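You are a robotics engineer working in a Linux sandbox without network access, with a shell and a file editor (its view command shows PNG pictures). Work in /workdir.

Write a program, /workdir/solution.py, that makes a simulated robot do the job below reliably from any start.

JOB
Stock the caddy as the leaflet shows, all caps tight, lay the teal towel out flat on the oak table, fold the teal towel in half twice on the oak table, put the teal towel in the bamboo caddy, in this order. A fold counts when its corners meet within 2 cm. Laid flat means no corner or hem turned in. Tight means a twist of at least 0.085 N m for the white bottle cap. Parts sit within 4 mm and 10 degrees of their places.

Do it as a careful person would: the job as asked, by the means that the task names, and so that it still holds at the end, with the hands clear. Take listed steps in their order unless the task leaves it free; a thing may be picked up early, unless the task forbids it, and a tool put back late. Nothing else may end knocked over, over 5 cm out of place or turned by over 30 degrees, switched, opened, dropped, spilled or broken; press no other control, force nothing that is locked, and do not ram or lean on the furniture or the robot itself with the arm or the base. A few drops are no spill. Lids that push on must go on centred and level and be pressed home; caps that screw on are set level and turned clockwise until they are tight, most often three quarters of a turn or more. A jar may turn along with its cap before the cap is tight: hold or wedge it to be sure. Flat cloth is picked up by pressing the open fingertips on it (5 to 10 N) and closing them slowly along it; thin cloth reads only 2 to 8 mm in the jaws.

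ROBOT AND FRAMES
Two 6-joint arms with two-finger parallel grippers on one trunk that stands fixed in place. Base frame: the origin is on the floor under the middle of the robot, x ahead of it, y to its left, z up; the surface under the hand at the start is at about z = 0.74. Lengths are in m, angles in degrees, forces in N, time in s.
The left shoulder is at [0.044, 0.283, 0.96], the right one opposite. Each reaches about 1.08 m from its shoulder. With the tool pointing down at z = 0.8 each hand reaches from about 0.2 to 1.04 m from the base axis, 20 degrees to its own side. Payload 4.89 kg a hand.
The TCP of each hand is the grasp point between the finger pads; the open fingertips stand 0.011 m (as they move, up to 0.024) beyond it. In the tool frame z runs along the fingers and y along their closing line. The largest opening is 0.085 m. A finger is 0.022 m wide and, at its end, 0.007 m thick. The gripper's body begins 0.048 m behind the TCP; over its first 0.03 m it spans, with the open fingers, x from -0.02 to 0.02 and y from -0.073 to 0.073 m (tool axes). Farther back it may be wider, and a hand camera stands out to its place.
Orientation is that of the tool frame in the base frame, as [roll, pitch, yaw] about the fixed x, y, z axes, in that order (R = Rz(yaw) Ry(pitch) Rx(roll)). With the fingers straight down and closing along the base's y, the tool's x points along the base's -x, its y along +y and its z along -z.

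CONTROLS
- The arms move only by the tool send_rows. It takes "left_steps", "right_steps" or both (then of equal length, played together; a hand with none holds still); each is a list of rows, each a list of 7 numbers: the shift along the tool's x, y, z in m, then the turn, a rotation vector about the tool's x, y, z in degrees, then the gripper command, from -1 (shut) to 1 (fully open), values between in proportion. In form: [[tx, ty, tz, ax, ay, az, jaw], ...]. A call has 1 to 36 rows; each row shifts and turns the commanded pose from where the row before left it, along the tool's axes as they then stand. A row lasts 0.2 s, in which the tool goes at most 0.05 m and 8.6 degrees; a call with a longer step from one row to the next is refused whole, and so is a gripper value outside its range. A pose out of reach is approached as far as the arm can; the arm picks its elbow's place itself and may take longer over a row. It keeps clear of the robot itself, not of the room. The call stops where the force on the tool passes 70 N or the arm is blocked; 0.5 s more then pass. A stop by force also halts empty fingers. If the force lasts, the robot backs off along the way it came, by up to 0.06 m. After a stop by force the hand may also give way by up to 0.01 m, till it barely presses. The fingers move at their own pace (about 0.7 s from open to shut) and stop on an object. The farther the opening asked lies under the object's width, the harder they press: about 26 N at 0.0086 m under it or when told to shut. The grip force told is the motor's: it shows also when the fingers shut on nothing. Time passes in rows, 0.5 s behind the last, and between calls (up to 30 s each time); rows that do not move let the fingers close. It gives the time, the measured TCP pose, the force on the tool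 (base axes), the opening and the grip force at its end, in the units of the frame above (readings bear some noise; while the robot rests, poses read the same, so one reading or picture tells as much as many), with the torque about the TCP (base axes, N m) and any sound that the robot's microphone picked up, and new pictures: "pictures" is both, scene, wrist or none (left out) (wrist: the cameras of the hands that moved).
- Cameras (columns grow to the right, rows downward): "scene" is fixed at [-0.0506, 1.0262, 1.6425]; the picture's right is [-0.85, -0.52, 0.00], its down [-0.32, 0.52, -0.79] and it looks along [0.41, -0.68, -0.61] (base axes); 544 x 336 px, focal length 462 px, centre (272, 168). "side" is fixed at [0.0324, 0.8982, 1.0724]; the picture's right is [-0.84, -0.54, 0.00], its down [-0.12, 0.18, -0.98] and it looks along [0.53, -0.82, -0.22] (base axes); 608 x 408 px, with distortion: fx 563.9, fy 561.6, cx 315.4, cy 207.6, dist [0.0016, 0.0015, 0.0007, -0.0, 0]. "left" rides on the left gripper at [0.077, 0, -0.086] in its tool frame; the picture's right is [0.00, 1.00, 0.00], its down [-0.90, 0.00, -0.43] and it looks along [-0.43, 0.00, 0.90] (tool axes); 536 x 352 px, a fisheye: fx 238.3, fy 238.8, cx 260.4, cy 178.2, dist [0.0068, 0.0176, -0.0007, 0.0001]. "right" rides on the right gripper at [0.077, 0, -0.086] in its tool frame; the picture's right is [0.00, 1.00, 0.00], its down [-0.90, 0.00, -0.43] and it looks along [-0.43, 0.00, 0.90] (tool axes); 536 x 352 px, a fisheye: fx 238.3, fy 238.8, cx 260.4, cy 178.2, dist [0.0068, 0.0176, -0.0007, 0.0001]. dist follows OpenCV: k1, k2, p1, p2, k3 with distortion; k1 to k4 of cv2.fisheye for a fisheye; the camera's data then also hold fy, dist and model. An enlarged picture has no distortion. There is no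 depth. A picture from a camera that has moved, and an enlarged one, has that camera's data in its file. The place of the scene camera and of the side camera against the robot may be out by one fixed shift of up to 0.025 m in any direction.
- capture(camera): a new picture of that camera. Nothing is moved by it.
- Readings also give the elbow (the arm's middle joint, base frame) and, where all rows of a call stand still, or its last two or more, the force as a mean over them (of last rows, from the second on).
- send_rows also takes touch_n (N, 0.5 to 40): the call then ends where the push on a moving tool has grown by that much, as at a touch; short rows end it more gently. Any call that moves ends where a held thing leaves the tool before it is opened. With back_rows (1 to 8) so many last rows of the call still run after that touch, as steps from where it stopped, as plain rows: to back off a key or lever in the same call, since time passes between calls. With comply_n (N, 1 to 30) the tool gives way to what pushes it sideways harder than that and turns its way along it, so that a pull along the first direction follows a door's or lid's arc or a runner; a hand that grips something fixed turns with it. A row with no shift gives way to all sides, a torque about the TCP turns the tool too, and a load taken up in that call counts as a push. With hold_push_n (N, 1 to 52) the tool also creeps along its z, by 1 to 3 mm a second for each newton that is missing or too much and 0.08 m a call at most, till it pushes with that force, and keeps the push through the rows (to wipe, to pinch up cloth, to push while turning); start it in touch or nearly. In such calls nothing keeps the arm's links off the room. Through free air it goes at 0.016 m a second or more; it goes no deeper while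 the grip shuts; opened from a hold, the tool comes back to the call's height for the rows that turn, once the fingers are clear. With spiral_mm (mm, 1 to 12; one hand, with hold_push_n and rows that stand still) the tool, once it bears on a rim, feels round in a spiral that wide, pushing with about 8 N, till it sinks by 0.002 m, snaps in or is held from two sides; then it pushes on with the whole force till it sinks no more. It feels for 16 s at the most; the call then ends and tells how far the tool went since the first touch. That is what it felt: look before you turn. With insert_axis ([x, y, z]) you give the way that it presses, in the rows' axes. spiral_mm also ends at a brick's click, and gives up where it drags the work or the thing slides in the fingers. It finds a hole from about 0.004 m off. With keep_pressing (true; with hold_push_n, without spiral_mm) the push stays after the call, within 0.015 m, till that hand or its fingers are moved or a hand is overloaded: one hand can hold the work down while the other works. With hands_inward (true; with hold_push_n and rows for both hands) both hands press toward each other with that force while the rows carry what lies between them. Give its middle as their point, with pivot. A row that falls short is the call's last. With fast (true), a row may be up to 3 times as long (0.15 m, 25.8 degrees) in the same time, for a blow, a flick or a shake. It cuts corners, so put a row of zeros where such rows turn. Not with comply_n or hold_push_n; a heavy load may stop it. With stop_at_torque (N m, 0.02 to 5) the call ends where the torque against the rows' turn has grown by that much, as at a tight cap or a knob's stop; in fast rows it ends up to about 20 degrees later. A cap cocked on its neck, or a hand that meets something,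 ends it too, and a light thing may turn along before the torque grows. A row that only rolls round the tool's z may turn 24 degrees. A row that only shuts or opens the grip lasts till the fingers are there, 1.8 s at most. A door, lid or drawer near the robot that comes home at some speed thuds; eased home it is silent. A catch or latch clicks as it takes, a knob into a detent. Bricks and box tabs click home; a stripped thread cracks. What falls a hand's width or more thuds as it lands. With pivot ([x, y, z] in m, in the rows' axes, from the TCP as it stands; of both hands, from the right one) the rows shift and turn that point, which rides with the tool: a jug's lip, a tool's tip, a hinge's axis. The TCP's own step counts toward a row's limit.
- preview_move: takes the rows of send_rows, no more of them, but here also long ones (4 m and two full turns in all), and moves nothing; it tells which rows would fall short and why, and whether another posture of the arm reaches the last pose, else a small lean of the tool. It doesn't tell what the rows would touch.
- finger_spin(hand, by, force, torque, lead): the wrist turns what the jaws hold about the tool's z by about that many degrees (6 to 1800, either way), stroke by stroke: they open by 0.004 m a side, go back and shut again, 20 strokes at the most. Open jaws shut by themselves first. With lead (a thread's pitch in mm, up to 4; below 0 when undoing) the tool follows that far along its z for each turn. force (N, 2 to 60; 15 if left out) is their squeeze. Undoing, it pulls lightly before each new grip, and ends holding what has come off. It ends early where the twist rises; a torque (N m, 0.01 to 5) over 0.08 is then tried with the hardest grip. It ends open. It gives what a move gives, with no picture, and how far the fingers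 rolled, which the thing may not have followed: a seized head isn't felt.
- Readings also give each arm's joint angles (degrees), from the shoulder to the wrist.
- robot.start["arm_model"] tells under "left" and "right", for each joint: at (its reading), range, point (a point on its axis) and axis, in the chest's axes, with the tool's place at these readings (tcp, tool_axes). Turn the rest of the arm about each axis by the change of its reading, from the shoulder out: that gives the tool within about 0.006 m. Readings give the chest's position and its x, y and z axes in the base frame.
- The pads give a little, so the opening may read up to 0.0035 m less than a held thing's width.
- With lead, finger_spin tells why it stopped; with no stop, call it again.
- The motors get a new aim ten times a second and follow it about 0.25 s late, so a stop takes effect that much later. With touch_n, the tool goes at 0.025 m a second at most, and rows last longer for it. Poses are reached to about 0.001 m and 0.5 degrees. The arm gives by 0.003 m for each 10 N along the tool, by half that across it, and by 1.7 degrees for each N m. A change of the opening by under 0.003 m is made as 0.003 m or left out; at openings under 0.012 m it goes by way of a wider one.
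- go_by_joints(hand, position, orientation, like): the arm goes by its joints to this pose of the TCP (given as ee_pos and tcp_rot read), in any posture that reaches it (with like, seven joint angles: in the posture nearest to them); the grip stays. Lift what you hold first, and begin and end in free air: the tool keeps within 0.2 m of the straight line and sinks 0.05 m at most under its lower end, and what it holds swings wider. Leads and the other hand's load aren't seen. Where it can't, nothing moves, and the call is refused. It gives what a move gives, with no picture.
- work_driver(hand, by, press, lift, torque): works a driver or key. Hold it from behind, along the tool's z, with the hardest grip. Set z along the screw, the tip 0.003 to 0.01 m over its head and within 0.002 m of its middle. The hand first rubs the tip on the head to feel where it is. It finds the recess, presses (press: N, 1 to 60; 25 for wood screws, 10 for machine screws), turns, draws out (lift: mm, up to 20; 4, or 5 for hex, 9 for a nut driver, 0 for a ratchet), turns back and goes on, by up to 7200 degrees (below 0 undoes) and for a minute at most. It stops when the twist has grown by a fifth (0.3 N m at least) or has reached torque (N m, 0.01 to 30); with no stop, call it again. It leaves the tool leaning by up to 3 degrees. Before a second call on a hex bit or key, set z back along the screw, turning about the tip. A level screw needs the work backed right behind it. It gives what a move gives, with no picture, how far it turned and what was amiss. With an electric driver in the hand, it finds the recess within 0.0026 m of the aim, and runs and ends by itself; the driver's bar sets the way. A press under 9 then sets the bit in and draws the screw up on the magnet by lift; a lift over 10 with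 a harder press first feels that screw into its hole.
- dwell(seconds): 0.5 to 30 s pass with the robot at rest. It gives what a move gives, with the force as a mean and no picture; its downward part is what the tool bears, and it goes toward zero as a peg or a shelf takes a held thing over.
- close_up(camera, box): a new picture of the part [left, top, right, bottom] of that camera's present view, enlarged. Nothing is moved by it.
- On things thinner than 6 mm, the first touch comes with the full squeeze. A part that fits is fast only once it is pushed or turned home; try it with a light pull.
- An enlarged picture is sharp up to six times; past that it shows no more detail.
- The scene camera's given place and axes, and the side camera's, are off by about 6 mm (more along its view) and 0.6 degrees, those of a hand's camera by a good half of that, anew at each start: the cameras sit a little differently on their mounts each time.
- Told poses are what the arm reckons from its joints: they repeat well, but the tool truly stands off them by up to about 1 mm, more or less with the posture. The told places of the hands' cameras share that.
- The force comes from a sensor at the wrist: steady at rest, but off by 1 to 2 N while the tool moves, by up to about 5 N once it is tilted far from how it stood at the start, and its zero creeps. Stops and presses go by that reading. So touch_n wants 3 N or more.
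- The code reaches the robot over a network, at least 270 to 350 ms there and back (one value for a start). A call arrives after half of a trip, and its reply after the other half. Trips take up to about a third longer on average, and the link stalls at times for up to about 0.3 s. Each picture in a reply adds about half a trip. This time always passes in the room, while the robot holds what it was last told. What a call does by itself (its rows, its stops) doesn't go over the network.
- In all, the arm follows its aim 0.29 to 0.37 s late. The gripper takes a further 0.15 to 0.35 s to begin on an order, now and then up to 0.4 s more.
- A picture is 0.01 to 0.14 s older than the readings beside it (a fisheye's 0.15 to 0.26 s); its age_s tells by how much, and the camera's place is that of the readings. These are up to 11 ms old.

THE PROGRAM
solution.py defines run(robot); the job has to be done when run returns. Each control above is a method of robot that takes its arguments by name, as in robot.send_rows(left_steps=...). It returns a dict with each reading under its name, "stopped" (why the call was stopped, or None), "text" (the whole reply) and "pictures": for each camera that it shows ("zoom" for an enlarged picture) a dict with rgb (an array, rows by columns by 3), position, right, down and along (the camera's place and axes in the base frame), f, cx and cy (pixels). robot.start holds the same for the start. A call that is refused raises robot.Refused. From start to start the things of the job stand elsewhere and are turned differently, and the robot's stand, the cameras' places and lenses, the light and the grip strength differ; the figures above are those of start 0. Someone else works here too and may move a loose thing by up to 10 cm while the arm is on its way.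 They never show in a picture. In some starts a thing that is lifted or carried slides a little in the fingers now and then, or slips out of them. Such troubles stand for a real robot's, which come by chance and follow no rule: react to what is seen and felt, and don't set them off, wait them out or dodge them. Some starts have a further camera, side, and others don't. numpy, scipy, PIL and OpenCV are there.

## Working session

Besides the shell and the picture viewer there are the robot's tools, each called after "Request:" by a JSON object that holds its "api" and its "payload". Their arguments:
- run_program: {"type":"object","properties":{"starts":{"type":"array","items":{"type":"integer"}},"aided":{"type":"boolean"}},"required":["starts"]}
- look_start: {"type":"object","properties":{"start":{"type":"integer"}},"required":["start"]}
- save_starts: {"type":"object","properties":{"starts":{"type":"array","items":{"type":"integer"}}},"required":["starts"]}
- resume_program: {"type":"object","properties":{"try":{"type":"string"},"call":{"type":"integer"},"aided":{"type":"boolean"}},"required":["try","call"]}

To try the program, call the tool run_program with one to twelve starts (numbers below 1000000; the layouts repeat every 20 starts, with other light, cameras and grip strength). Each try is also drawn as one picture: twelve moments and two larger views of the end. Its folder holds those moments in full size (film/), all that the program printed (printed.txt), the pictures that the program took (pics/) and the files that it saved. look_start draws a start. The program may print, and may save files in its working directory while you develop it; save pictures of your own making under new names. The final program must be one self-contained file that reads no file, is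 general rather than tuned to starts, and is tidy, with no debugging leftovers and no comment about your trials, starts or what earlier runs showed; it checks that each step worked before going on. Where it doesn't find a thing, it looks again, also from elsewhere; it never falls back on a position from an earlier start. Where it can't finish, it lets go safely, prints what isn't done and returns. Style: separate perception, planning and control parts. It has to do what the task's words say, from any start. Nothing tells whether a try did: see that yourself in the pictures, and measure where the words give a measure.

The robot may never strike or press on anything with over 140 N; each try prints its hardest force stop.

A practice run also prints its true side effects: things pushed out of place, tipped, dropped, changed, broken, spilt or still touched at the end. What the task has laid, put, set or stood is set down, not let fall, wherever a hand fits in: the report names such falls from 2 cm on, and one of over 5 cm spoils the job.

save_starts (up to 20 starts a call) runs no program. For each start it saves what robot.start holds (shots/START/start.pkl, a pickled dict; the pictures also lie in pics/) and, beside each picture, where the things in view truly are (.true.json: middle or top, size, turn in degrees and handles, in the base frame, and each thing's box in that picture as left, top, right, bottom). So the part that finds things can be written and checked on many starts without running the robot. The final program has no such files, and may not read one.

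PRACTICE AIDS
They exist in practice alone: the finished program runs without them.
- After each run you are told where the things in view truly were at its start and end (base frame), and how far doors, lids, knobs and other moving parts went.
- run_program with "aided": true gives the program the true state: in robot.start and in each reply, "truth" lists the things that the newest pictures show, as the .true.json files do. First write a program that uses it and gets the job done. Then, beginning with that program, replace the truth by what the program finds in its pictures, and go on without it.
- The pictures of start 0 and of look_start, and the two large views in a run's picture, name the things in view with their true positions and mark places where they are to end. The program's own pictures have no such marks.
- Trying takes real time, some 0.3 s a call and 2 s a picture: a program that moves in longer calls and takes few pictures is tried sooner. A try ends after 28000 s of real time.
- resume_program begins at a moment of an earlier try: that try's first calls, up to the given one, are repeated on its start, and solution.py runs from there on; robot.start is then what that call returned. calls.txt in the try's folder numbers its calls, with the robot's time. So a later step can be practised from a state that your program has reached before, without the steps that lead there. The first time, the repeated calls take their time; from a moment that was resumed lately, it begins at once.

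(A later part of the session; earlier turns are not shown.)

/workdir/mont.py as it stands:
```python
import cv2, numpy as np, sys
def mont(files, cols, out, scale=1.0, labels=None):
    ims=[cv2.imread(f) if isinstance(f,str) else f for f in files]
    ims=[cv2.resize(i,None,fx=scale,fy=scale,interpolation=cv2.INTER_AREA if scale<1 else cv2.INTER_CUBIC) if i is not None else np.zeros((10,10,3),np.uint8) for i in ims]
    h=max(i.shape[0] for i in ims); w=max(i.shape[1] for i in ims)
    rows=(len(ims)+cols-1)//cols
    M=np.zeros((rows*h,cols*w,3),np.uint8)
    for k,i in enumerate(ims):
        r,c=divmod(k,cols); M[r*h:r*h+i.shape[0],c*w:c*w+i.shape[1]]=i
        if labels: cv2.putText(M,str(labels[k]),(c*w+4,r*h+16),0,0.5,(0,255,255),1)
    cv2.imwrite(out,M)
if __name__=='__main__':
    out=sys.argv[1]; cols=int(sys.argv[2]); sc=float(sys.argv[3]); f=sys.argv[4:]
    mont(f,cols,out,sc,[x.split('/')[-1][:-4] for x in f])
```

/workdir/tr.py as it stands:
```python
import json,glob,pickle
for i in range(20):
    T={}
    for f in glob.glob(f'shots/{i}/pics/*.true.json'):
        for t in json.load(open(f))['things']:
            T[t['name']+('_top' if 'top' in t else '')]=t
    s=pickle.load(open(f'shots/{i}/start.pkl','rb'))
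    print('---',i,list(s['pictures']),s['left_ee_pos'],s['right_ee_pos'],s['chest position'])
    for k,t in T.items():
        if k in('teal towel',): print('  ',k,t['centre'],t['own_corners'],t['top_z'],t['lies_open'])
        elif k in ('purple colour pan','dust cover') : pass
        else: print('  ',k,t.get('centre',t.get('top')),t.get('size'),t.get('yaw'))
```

View /workdir/v/a.png

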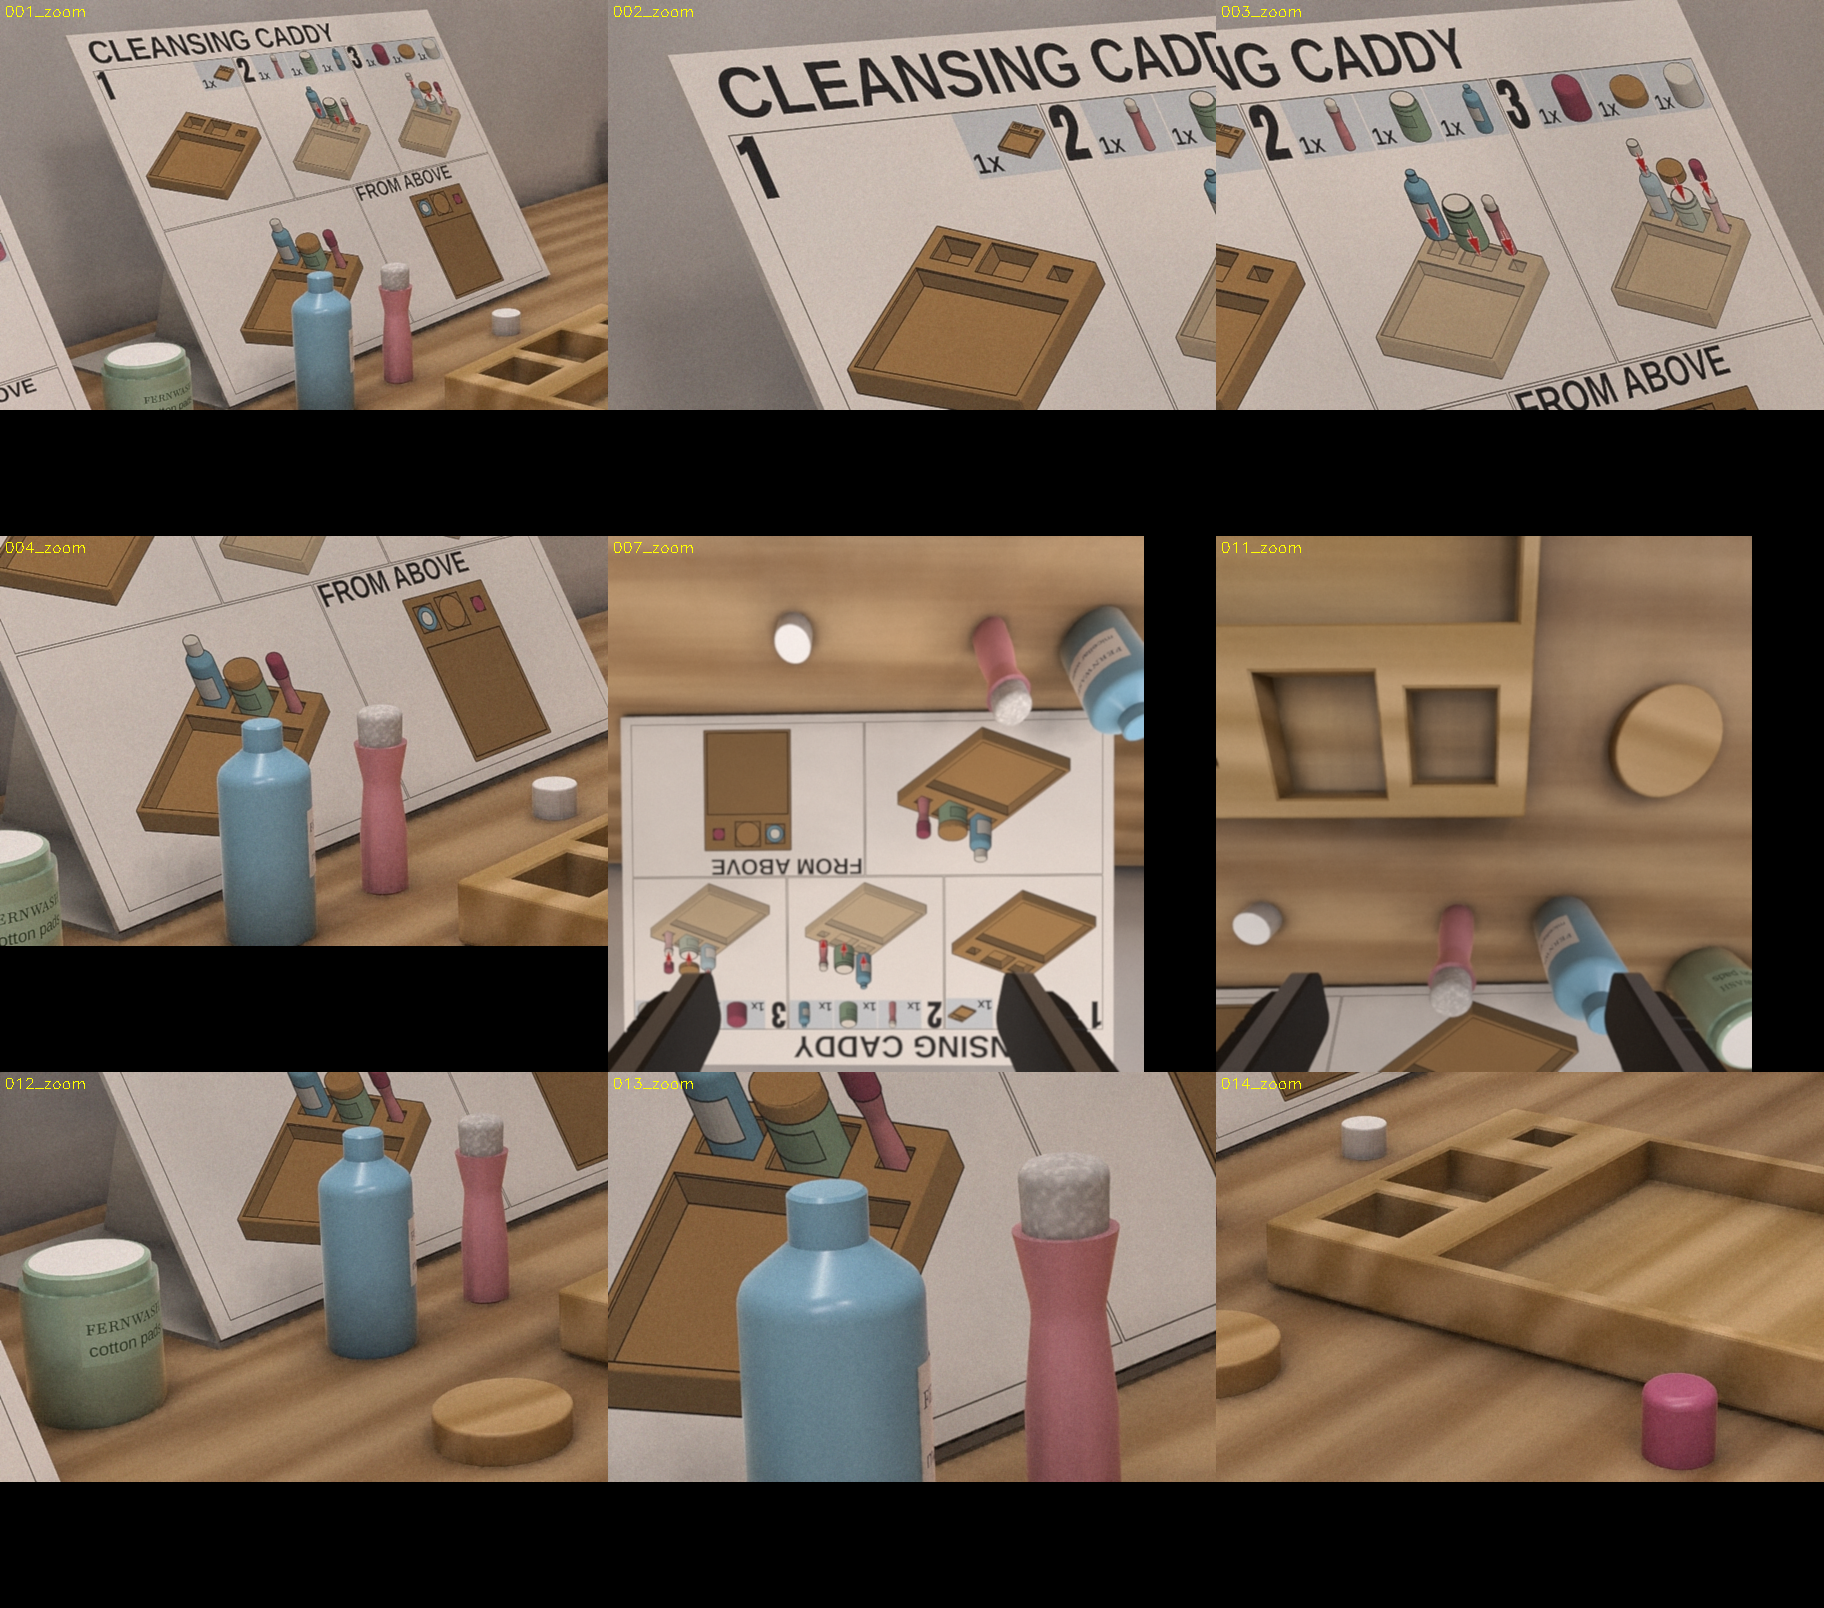

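```bash
cd /workdir
cat > dev/base.py <<'E'
import numpy as np, cv2, time, pickle, json
from scipy.spatial.transform import Rotation as Rot, Slerp
np.set_printoptions(precision=4, suppress=True, linewidth=160)
TZ=0.74
def rpy(r): return Rot.from_euler('xyz', r, degrees=True).as_matrix()
def rot(axis,deg): return Rot.from_euler(axis,deg,degrees=True).as_matrix()
def down(yaw=0, pitch=0, roll=0):
    return rot('z',yaw)@rot('y',pitch)@rot('x',roll)@np.diag([-1.,1,-1])
def V(*a): return np.array(a,float)
class Arms:
    def __init__(s,robot):
        s.robot=robot; s.st=dict(robot.start); s.t0=time.time()
        s.w={h:(0.0 if s.st[h+'_gripper_force']>5 else s.st[h+'_grip_width']) for h in('left','right')}
        s.log=[]
    def pos(s,h): return np.array(s.st[h+'_ee_pos'])
    def R(s,h): return rpy(s.st[h+'_tcp_rot'])
    def force(s,h): return np.array(s.st[h+'_ft_force'])
    def width(s,h): return s.st[h+'_grip_width']
    def upd(s,r):
        s.st.update(r); return r
    def towel(s):
        for t in s.st.get('truth',[]):
            if t['name']=='teal towel': return t
    def thing(s,n):
        for t in s.st.get('truth',[]):
            if t['name']==n and 'centre' in t: return t
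    def jaw(s,w): return float(np.clip(w/0.085*2-1,-1,1))
    def path(s,paths,step=0.04,turn=8,hold=0,**kw):
        # paths: hand -> list of (p,R,w); equal length
        cur={h:(s.pos(h),s.R(h),s.w[h]) for h in paths}
        rows={h:[] for h in paths}
        for k in range(len(next(iter(paths.values())))):
            n=1;tg={}
            for h in paths:
                p,R,w=paths[h][k]
                p=cur[h][0] if p is None else np.array(p,float); R=cur[h][1] if R is None else R; w=cur[h][2] if w is None else w
                rv=Rot.from_matrix(cur[h][1].T@R).as_rotvec(degrees=True)
                tg[h]=(p,R,w,rv)
                n=max(n,int(np.ceil(max(np.linalg.norm(p-cur[h][0])/step,np.linalg.norm(rv)/turn))))
            for h in paths:
                p,R,w,rv=tg[h];P,R0,w0=cur[h]
                for i in range(n):
                    Ri=R0@Rot.from_rotvec(rv*i/n,degrees=True).as_matrix()
                    rows[h].append([*map(float,Ri.T@(p-P)/n),*map(float,rv/n),s.jaw(w)])
                cur[h]=(p,R,w)
        for h in paths:
            s.w[h]=cur[h][2]
            rows[h]+=[[0]*6+[s.jaw(s.w[h])]]*hold
        return s.rows(rows,**kw)
    def rows(s,rows,pictures='none',**kw):
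        N=len(next(iter(rows.values())))
        for i in range(0,N,36):
            r=s.upd(s.robot.send_rows(**{h+'_steps':rows[h][i:i+36] for h in rows},pictures=pictures if i+36>=N else 'none',**kw))
            print('  [%.0f/%.0f]'%(r['t'],time.time()-s.t0),*[f"{h} {s.pos(h)} {s.st[h+'_tcp_rot']} F{s.st[h+'_ft_force']} w{s.width(h)} g{s.st[h+'_gripper_force']}" for h in rows],r['stopped'] or '', *[l for l in r['text'].split('\n') if 'sound' in l or 'hear' in l])
            if r['stopped']: break
        return r
    def go(s,h,p=None,R=None,w=None,**kw): return s.path({h:[(p,R,w)]},**kw)
    def grip(s,h,w,n=1,**kw):
        w0=s.width(h); s.w[h]=w
        return s.rows({h:[[0]*6+[s.jaw(w0+(w-w0)*(i+1)/n)] for i in range(n)]},**kw)
    def cap(s,c):
        r=s.robot.capture(camera=c)
        if 'truth' in r: s.st['truth']=r['truth']
        return r['pictures'][c]
    def zoom(s,c,box):
        r=s.robot.close_up(camera=c,box=[int(b) for b in box]); return r['pictures']['zoom']
E
cat > dev/exp.py <<'E'
def run(robot):
    A=Arms(robot)
    t=A.towel(); c=V(*t['centre']); print(t)
    A.go('right',V(c[0],c[1],0.92),down(0,20),0.085)
    A.cap('right')
    A.zoom('right',[140,40,400,260])
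    A.go('right',V(0.441+0.005,-0.49+0.025,0.80),down(0),0.05)
    A.cap('right')
    A.go('right',V(0.441+0.005,-0.49+0.025,0.74),touch_n=5)
    print(A.st['text'])
    A.grip('right',0,n=8,hold_push_n=7)
    print(A.st['text'])
    A.cap('right')
    p=A.pos('right')
    A.go('right',p+V(0,0.03,0.1),step=0.02)
    A.cap('right'); print(A.towel())
    A.path({'right':[(V(0.5,-0.3,1.2),None,None)],'left':[(V(0.5,0.05,0.95),down(-90,-60),None)]},step=0.03,pictures='both')
    print(A.towel())
    A.cap('side')
E
cat > build.sh <<'E'
#!/bin/bash
cd /workdir; cat "${@/#/dev/}" > solution.py; python3 -c "import solution"
E
chmod +x build.sh; ./build.sh base.py exp.py
```

```text
(no output)
```

Request:
{"api": "run_program", "payload": {"starts": [0], "aided": true}}

```text
start 0: the program ran to its end; ended at 22 s after 12 calls; force stops 0; side effects: spa towel is still touched; picture: runs/003_start0/film.png
truly, at the start (base frame, m): micellar water bottle middle [0.655, 0.315, 0.791], turned -21.0 degrees; cotton pad jar middle [0.704, 0.429, 0.773], turned -92.0 degrees; face brush middle [0.652, 0.24, 0.787], turned -131.0 degrees; white bottle cap middle [0.651, 0.1, 0.749], turned -39.0 degrees; bamboo jar lid middle [0.537, 0.36, 0.747], turned -105.0 degrees; brush cover middle [0.341, 0.321, 0.753], turned -180.0 degrees; teal towel middle [0.502, -0.344, 0.758], its own corners [[0.534, -0.282, 0.743], [0.533, -0.4, 0.743], [0.441, -0.49, 0.743], [0.466, -0.247, 0.743]], 40% lying open; oak table top [0.588, 0.03, 0.74], turned -90.0 degrees; bamboo caddy top [0.388, 0.175, 0.75], turned -90.0 degrees; bamboo caddy middle [0.428, 0.175, 0.756], turned -90.0 degrees; leaflet middle [0.807, 0.152, 0.873], turned -89.0 degrees; purple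 colour pan middle [0.473, 0.545, 0.745], turned -90.0 degrees; dust cover middle [0.553, 0.545, 0.745], turned -90.0 degrees
truly, at the end (base frame, m): micellar water bottle middle [0.655, 0.315, 0.791], turned -21.0 degrees; cotton pad jar middle [0.704, 0.429, 0.773], turned -92.0 degrees; face brush middle [0.652, 0.24, 0.787], turned -131.0 degrees; white bottle cap middle [0.651, 0.1, 0.749], turned -39.0 degrees; bamboo jar lid middle [0.537, 0.36, 0.747], turned -105.0 degrees; brush cover middle [0.341, 0.321, 0.753], turned -180.0 degrees; teal towel middle [0.519, -0.292, 0.991], its own corners [[0.541, -0.222, 0.8], [0.456, -0.316, 0.945], [0.494, -0.299, 1.175], [0.457, -0.308, 0.913]], 12% lying open; oak table top [0.588, 0.03, 0.74], turned -90.0 degrees; bamboo caddy top [0.388, 0.175, 0.75], turned -90.0 degrees; bamboo caddy middle [0.428, 0.175, 0.756], turned -90.0 degrees; leaflet middle [0.807, 0.152, 0.873], turned -89.0 degrees
, 1.385]
right_ee_pos: [0.4459, -0.4653, 0.7643]
right_tcp_rot: [179.7, -0.2, -180.0]
right_ft_force: [-0.8, 0.0, 3.2]
right_wrist_torque: [0.03, -0.07, 0.0]
right_grip_width: 0.0503
right_gripper_force: 0.3
right_joint angles: [-27.0, 15.8, 0.0, 141.7, 157.1, 89.8, -27.0]
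right_elbow: [0.1659, -0.4661, 1.369]
right joints allow a turn about the tool's z of: [200.0, -140.0]
chest position: [-0.0001, -0.0, 0.9601]
chest axes: [[1.0, 0.0, 0.0001], [0.0, 1.0, 0.0], [-0.0001, 0.0, 1.0]]
stopped in row 2 (right hand): the force on the tool changed by as much as was asked; the commanded pose now lies on the row's line, as far along as the tool got
  [14/44] right [ 0.4463 -0.4646  0.7671] [179.6, -0.1, -179.6] F[0.6, 1.9, 6.0] w0.0044 g23.2 
t: 14.3
left_ee_pos: [0.5094, 0.2339, 1.0586]
left_tcp_rot: [179.9, 0.0, 180.0]
left_ft_force: [0.1, -0.1, 0.5]
left_mean force: [-0.03, -0.07, 0.34]
left_wrist_torque: [0.02, 0.01, 0.0]
left_grip_width: 0.0851
left_gripper_force: 0.1
left_joint angles: [6.6, -2.0, 0.0, 104.4, 102.3, 90.1, 6.5]
left_elbow: [0.044, 0.4151, 1.3849]
right_ee_pos: [0.4463, -0.4646, 0.7671]
right_tcp_rot: [179.6, -0.1, -179.6]
right_ft_force: [0.6, 1.9, 6.0]
right_mean force: [0.02, 1.87, 7.46]
right_wrist_torque: [0.05, -0.1, 0.0]
right_grip_width: 0.0044
right_gripper_force: 23.2
right_joint angles: [-27.0, 15.3, 0.0, 141.6, 156.7, 89.7, -27.3]
right_elbow: [0.1629, -0.464, 1.37]
right joints allow a turn about the tool's z of: [200.0, -140.0]
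chest position: [-0.0001, 0.0001, 0.9601]
chest axes: [[1.0, 0.0, 0.0001], [0.0, 1.0, -0.0001], [-0.0001, 0.0001, 1.0]]
  [17/57] right [ 0.4461 -0.4346  0.8642] [179.7, -0.3, -179.7] F[-0.4, -0.7, -0.1] w0.0041 g23.0 
{'name': 'teal towel', 'centre': [0.499, -0.351, 0.768], 'corners': [[0.407, -0.418, 0.818], [0.565, -0.437, 0.758], [0.593, -0.339, 0.743], [0.435, -0.234, 0.747]], 'top_z': 0.851, 'own_corners': [[0.533, -0.283, 0.743], [0.533, -0.4, 0.743], [0.441, -0.436, 0.839], [0.452, -0.256, 0.743]], 'lies_open': 0.38}
  [21/81] right [ 0.4997 -0.2986  1.2003] [179.7, -0.2, -179.7] F[0.2, 0.1, -0.6] w0.0041 g22.6 left [0.5004 0.0498 0.9505] [179.5, 60.2, 89.6] F[-2.7, -0.8, 1.3] w0.0851 g0.1 
{'name': 'teal towel', 'centre': [0.521, -0.297, 0.991], 'corners': [[0.457, -0.308, 0.944], [0.523, -0.354, 0.921], [0.59, -0.27, 0.854], [0.547, -0.235, 0.808]], 'top_z': 1.187, 'own_corners': [[0.558, -0.237, 0.799], [0.457, -0.308, 0.944], [0.494, -0.299, 1.175], [0.458, -0.303, 0.913]], 'lies_open': 0.11}
```

View /workdir/runs/003_start0/film.png

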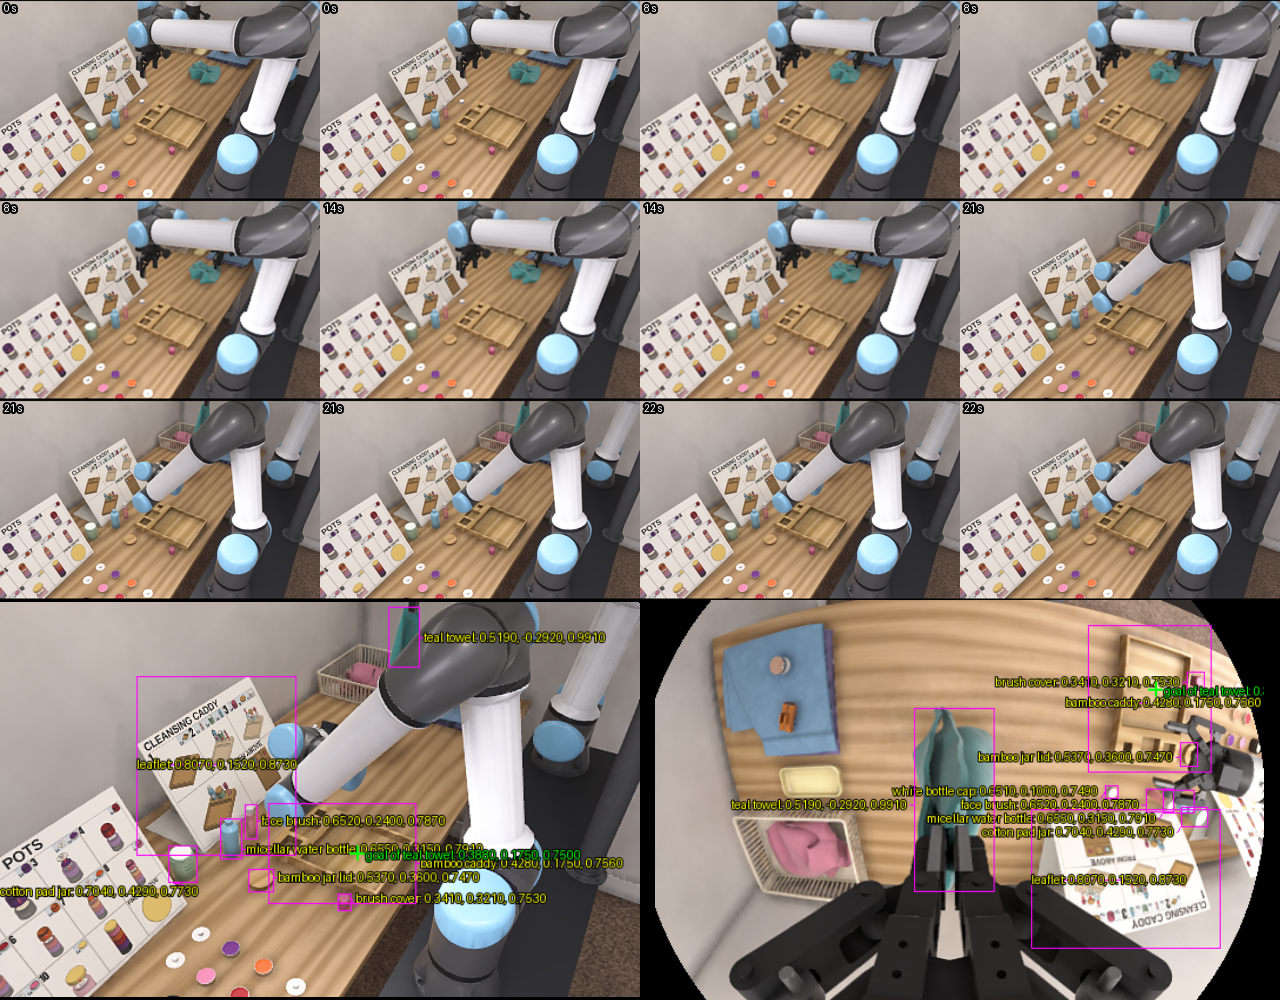

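```bash
cd /workdir; python3 mont.py v/a.png 3 0.9 $(ls runs/003_start0/pics/*.png | grep -v /000_); ls runs/003_start0/pics; head -c 600 runs/003_start0/printed.txt
```

```text
000_left.json
000_left.png
000_right.json
000_right.png
000_scene.json
000_scene.png
000_side.json
000_side.png
002_right.json
002_right.png
003_zoom.json
003_zoom.png
005_right.json
005_right.png
010_right.json
010_right.png
012_right.json
012_right.png
013_left.json
013_left.png
013_right.json
013_right.png
013_scene.json
013_scene.png
014_side.json
014_side.png
{'name': 'teal towel', 'centre': [0.502, -0.344, 0.758], 'corners': [[0.393, -0.291, 0.746], [0.441, -0.49, 0.743], [0.593, -0.339, 0.743], [0.457, -0.224, 0.752]], 'top_z': 0.798, 'own_corners': [[0.534, -0.282, 0.743], [0.533, -0.4, 0.743], [0.441, -0.49, 0.743], [0.466, -0.247, 0.743]], 'lies_open': 0.4}
  [2/2] right [ 0.502  -0.3436  0.9198] [-180.0, -19.8, 179.9] F[-0.4, 0.6, -0.2] w0.0851 g0.1 
  [5/10] right [ 0.446  -0.4656  0.8007] [179.8, -0.3, -180.0] F[0.2, -0.3, -0.1] w0.05 g0.1 
  [8/17] right [ 0.4459 -0.4653  0.7643] [179.7, -0.2, -180.0] F[-0.8, 0.0, 3.2] w0.0503 g0.3 stopped
```

View /workdir/v/a.png

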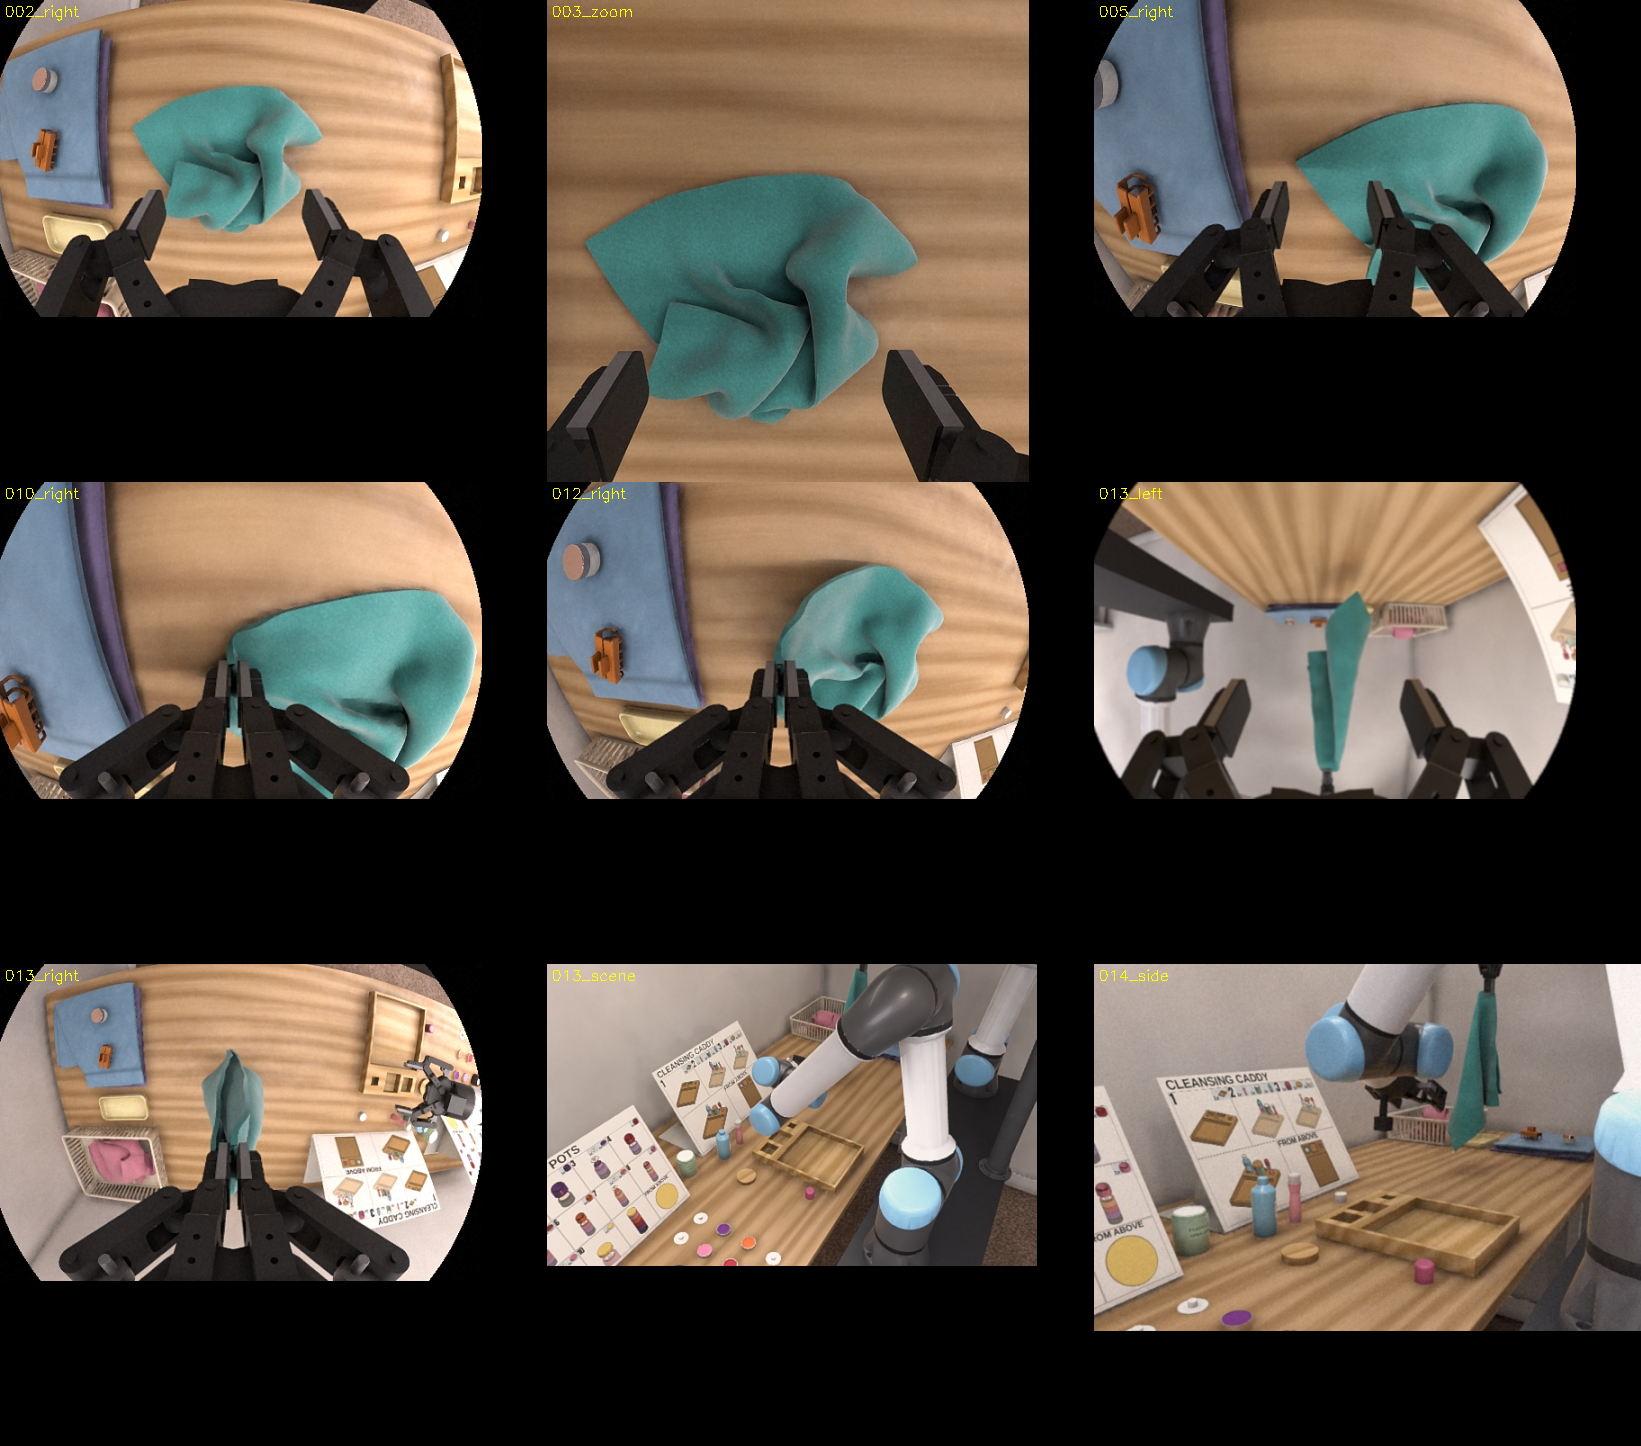

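```bash
cd /workdir; cat >> dev/base.py <<'E'
def project(pic,P):
    d=np.asarray(P,float)-pic['position']
    x,y,z=d@pic['right'],d@pic['down'],d@pic['along']
    if pic.get('model')=='fisheye':
        r=np.hypot(x,y)+1e-12; th=np.arctan2(r,z); k=pic['dist']; t2=th*th
        s=th*(1+t2*(k[0]+t2*(k[1]+t2*(k[2]+t2*k[3]))))/r
    else: s=1/np.maximum(z,1e-6)
    return np.stack([pic['f']*x*s+pic['cx'],pic.get('fy',pic['f'])*y*s+pic['cy']],-1)
def ortho(pic,c,half,z=TZ,res=0.001):
    n=int(2*half/res); g=(np.arange(n)-n/2+.5)*res
    X,Y=np.meshgrid(c[0]-g,c[1]-g,indexing='ij')
    uv=project(pic,np.stack([X,Y,np.full_like(X,z)],-1)).astype(np.float32)
    return cv2.remap(pic['rgb'],uv[...,0],uv[...,1],cv2.INTER_LINEAR)
def save(name,rgb): cv2.imwrite(name,rgb[...,::-1])
def unit(v): v=np.array(v,float); return v/np.linalg.norm(v)
def pinch(A,h,p,R,w=0.04,push=6,n=6):
    A.go(h,V(p[0],p[1],TZ+0.04),R,w)
    A.go(h,V(p[0],p[1],TZ+0.01),touch_n=4)
    A.grip(h,0,n=n,hold_push_n=push)
def tc(A):
    t=A.towel()
    if t is None: print('no towel in view'); return
    c=np.array(t['own_corners']); print('TOWEL',c.tolist(),'sides',np.linalg.norm(c-np.roll(c,-1,0),axis=1).round(3),'top',t['top_z'],'open',t['lies_open']); return c
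E
cat > dev/exp.py <<'E'
def run(robot):
    A=Arms(robot)
    t=A.towel(); c=tc(A); m=V(*t['centre'])
    s=np.array(t['corners']); a=c[2]; b=s[np.argmax(s[:,1]-0.5*s[:,0])]
    print(a,b)
    pa=a+0.025*unit(m-a); pb=b+0.025*unit(m-b)
    A.path({'right':[(V(*pa[:2],0.86),down(0),0.04)],'left':[(V(*pb[:2],0.95),down(0),0.04)]})
    pinch(A,'right',pa,down(0)); pinch(A,'left',pb,down(0))
    d=np.linalg.norm((pa-pb)[:2]); yc=m[1]+0.1; x=m[0]
    A.path({'right':[(A.pos('right')+V(0,0,0.06),None,None),(V(x,yc-0.11,1.12),None,None)],'left':[(A.pos('left')+V(0,0,0.06),None,None),(V(x,yc+0.11,1.12),None,None)]},step=0.03)
    A.cap('right'); tc(A)
    for k in range(10):
        A.path({'right':[(A.pos('right')-V(0,0.005,0),None,None)],'left':[(A.pos('left')+V(0,0.005,0),None,None)]},hold=2)
        f=A.st['right_mean force'][1]-A.st['left_mean force'][1]
        print('sep',A.pos('left')[1]-A.pos('right')[1],f/2)
        if f/2>3: break
    A.cap('side'); tc(A)
    yl,yr=A.pos('left')[1]-0.003,A.pos('right')[1]+0.003
    W=[(x+0.2,1.08),(x+0.14,1.0),(x-0.1,0.80),(x-0.15,0.772)]
    A.path({'right':[(V(a,yr,b),None,None) for a,b in W],'left':[(V(a,yl,b),None,None) for a,b in W]},step=0.025)
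    A.cap('right'); tc(A)
    A.path({h:[(None,None,0.035)] for h in('left','right')},hold=3)
    A.path({'right':[(A.pos('right')+V(0,0,0.05),None,None),(V(x+0.0,yc,1.0),down(0,20),0.085)],'left':[(A.pos('left')+V(0,0,0.05),None,None),(V(x,yc+0.4,1.05),None,None)]})
    p=A.cap('right'); tc(A); save('o1.png',ortho(p,V(x,yc),0.28))
E
./build.sh base.py exp.py
```

```text
(no output)
```

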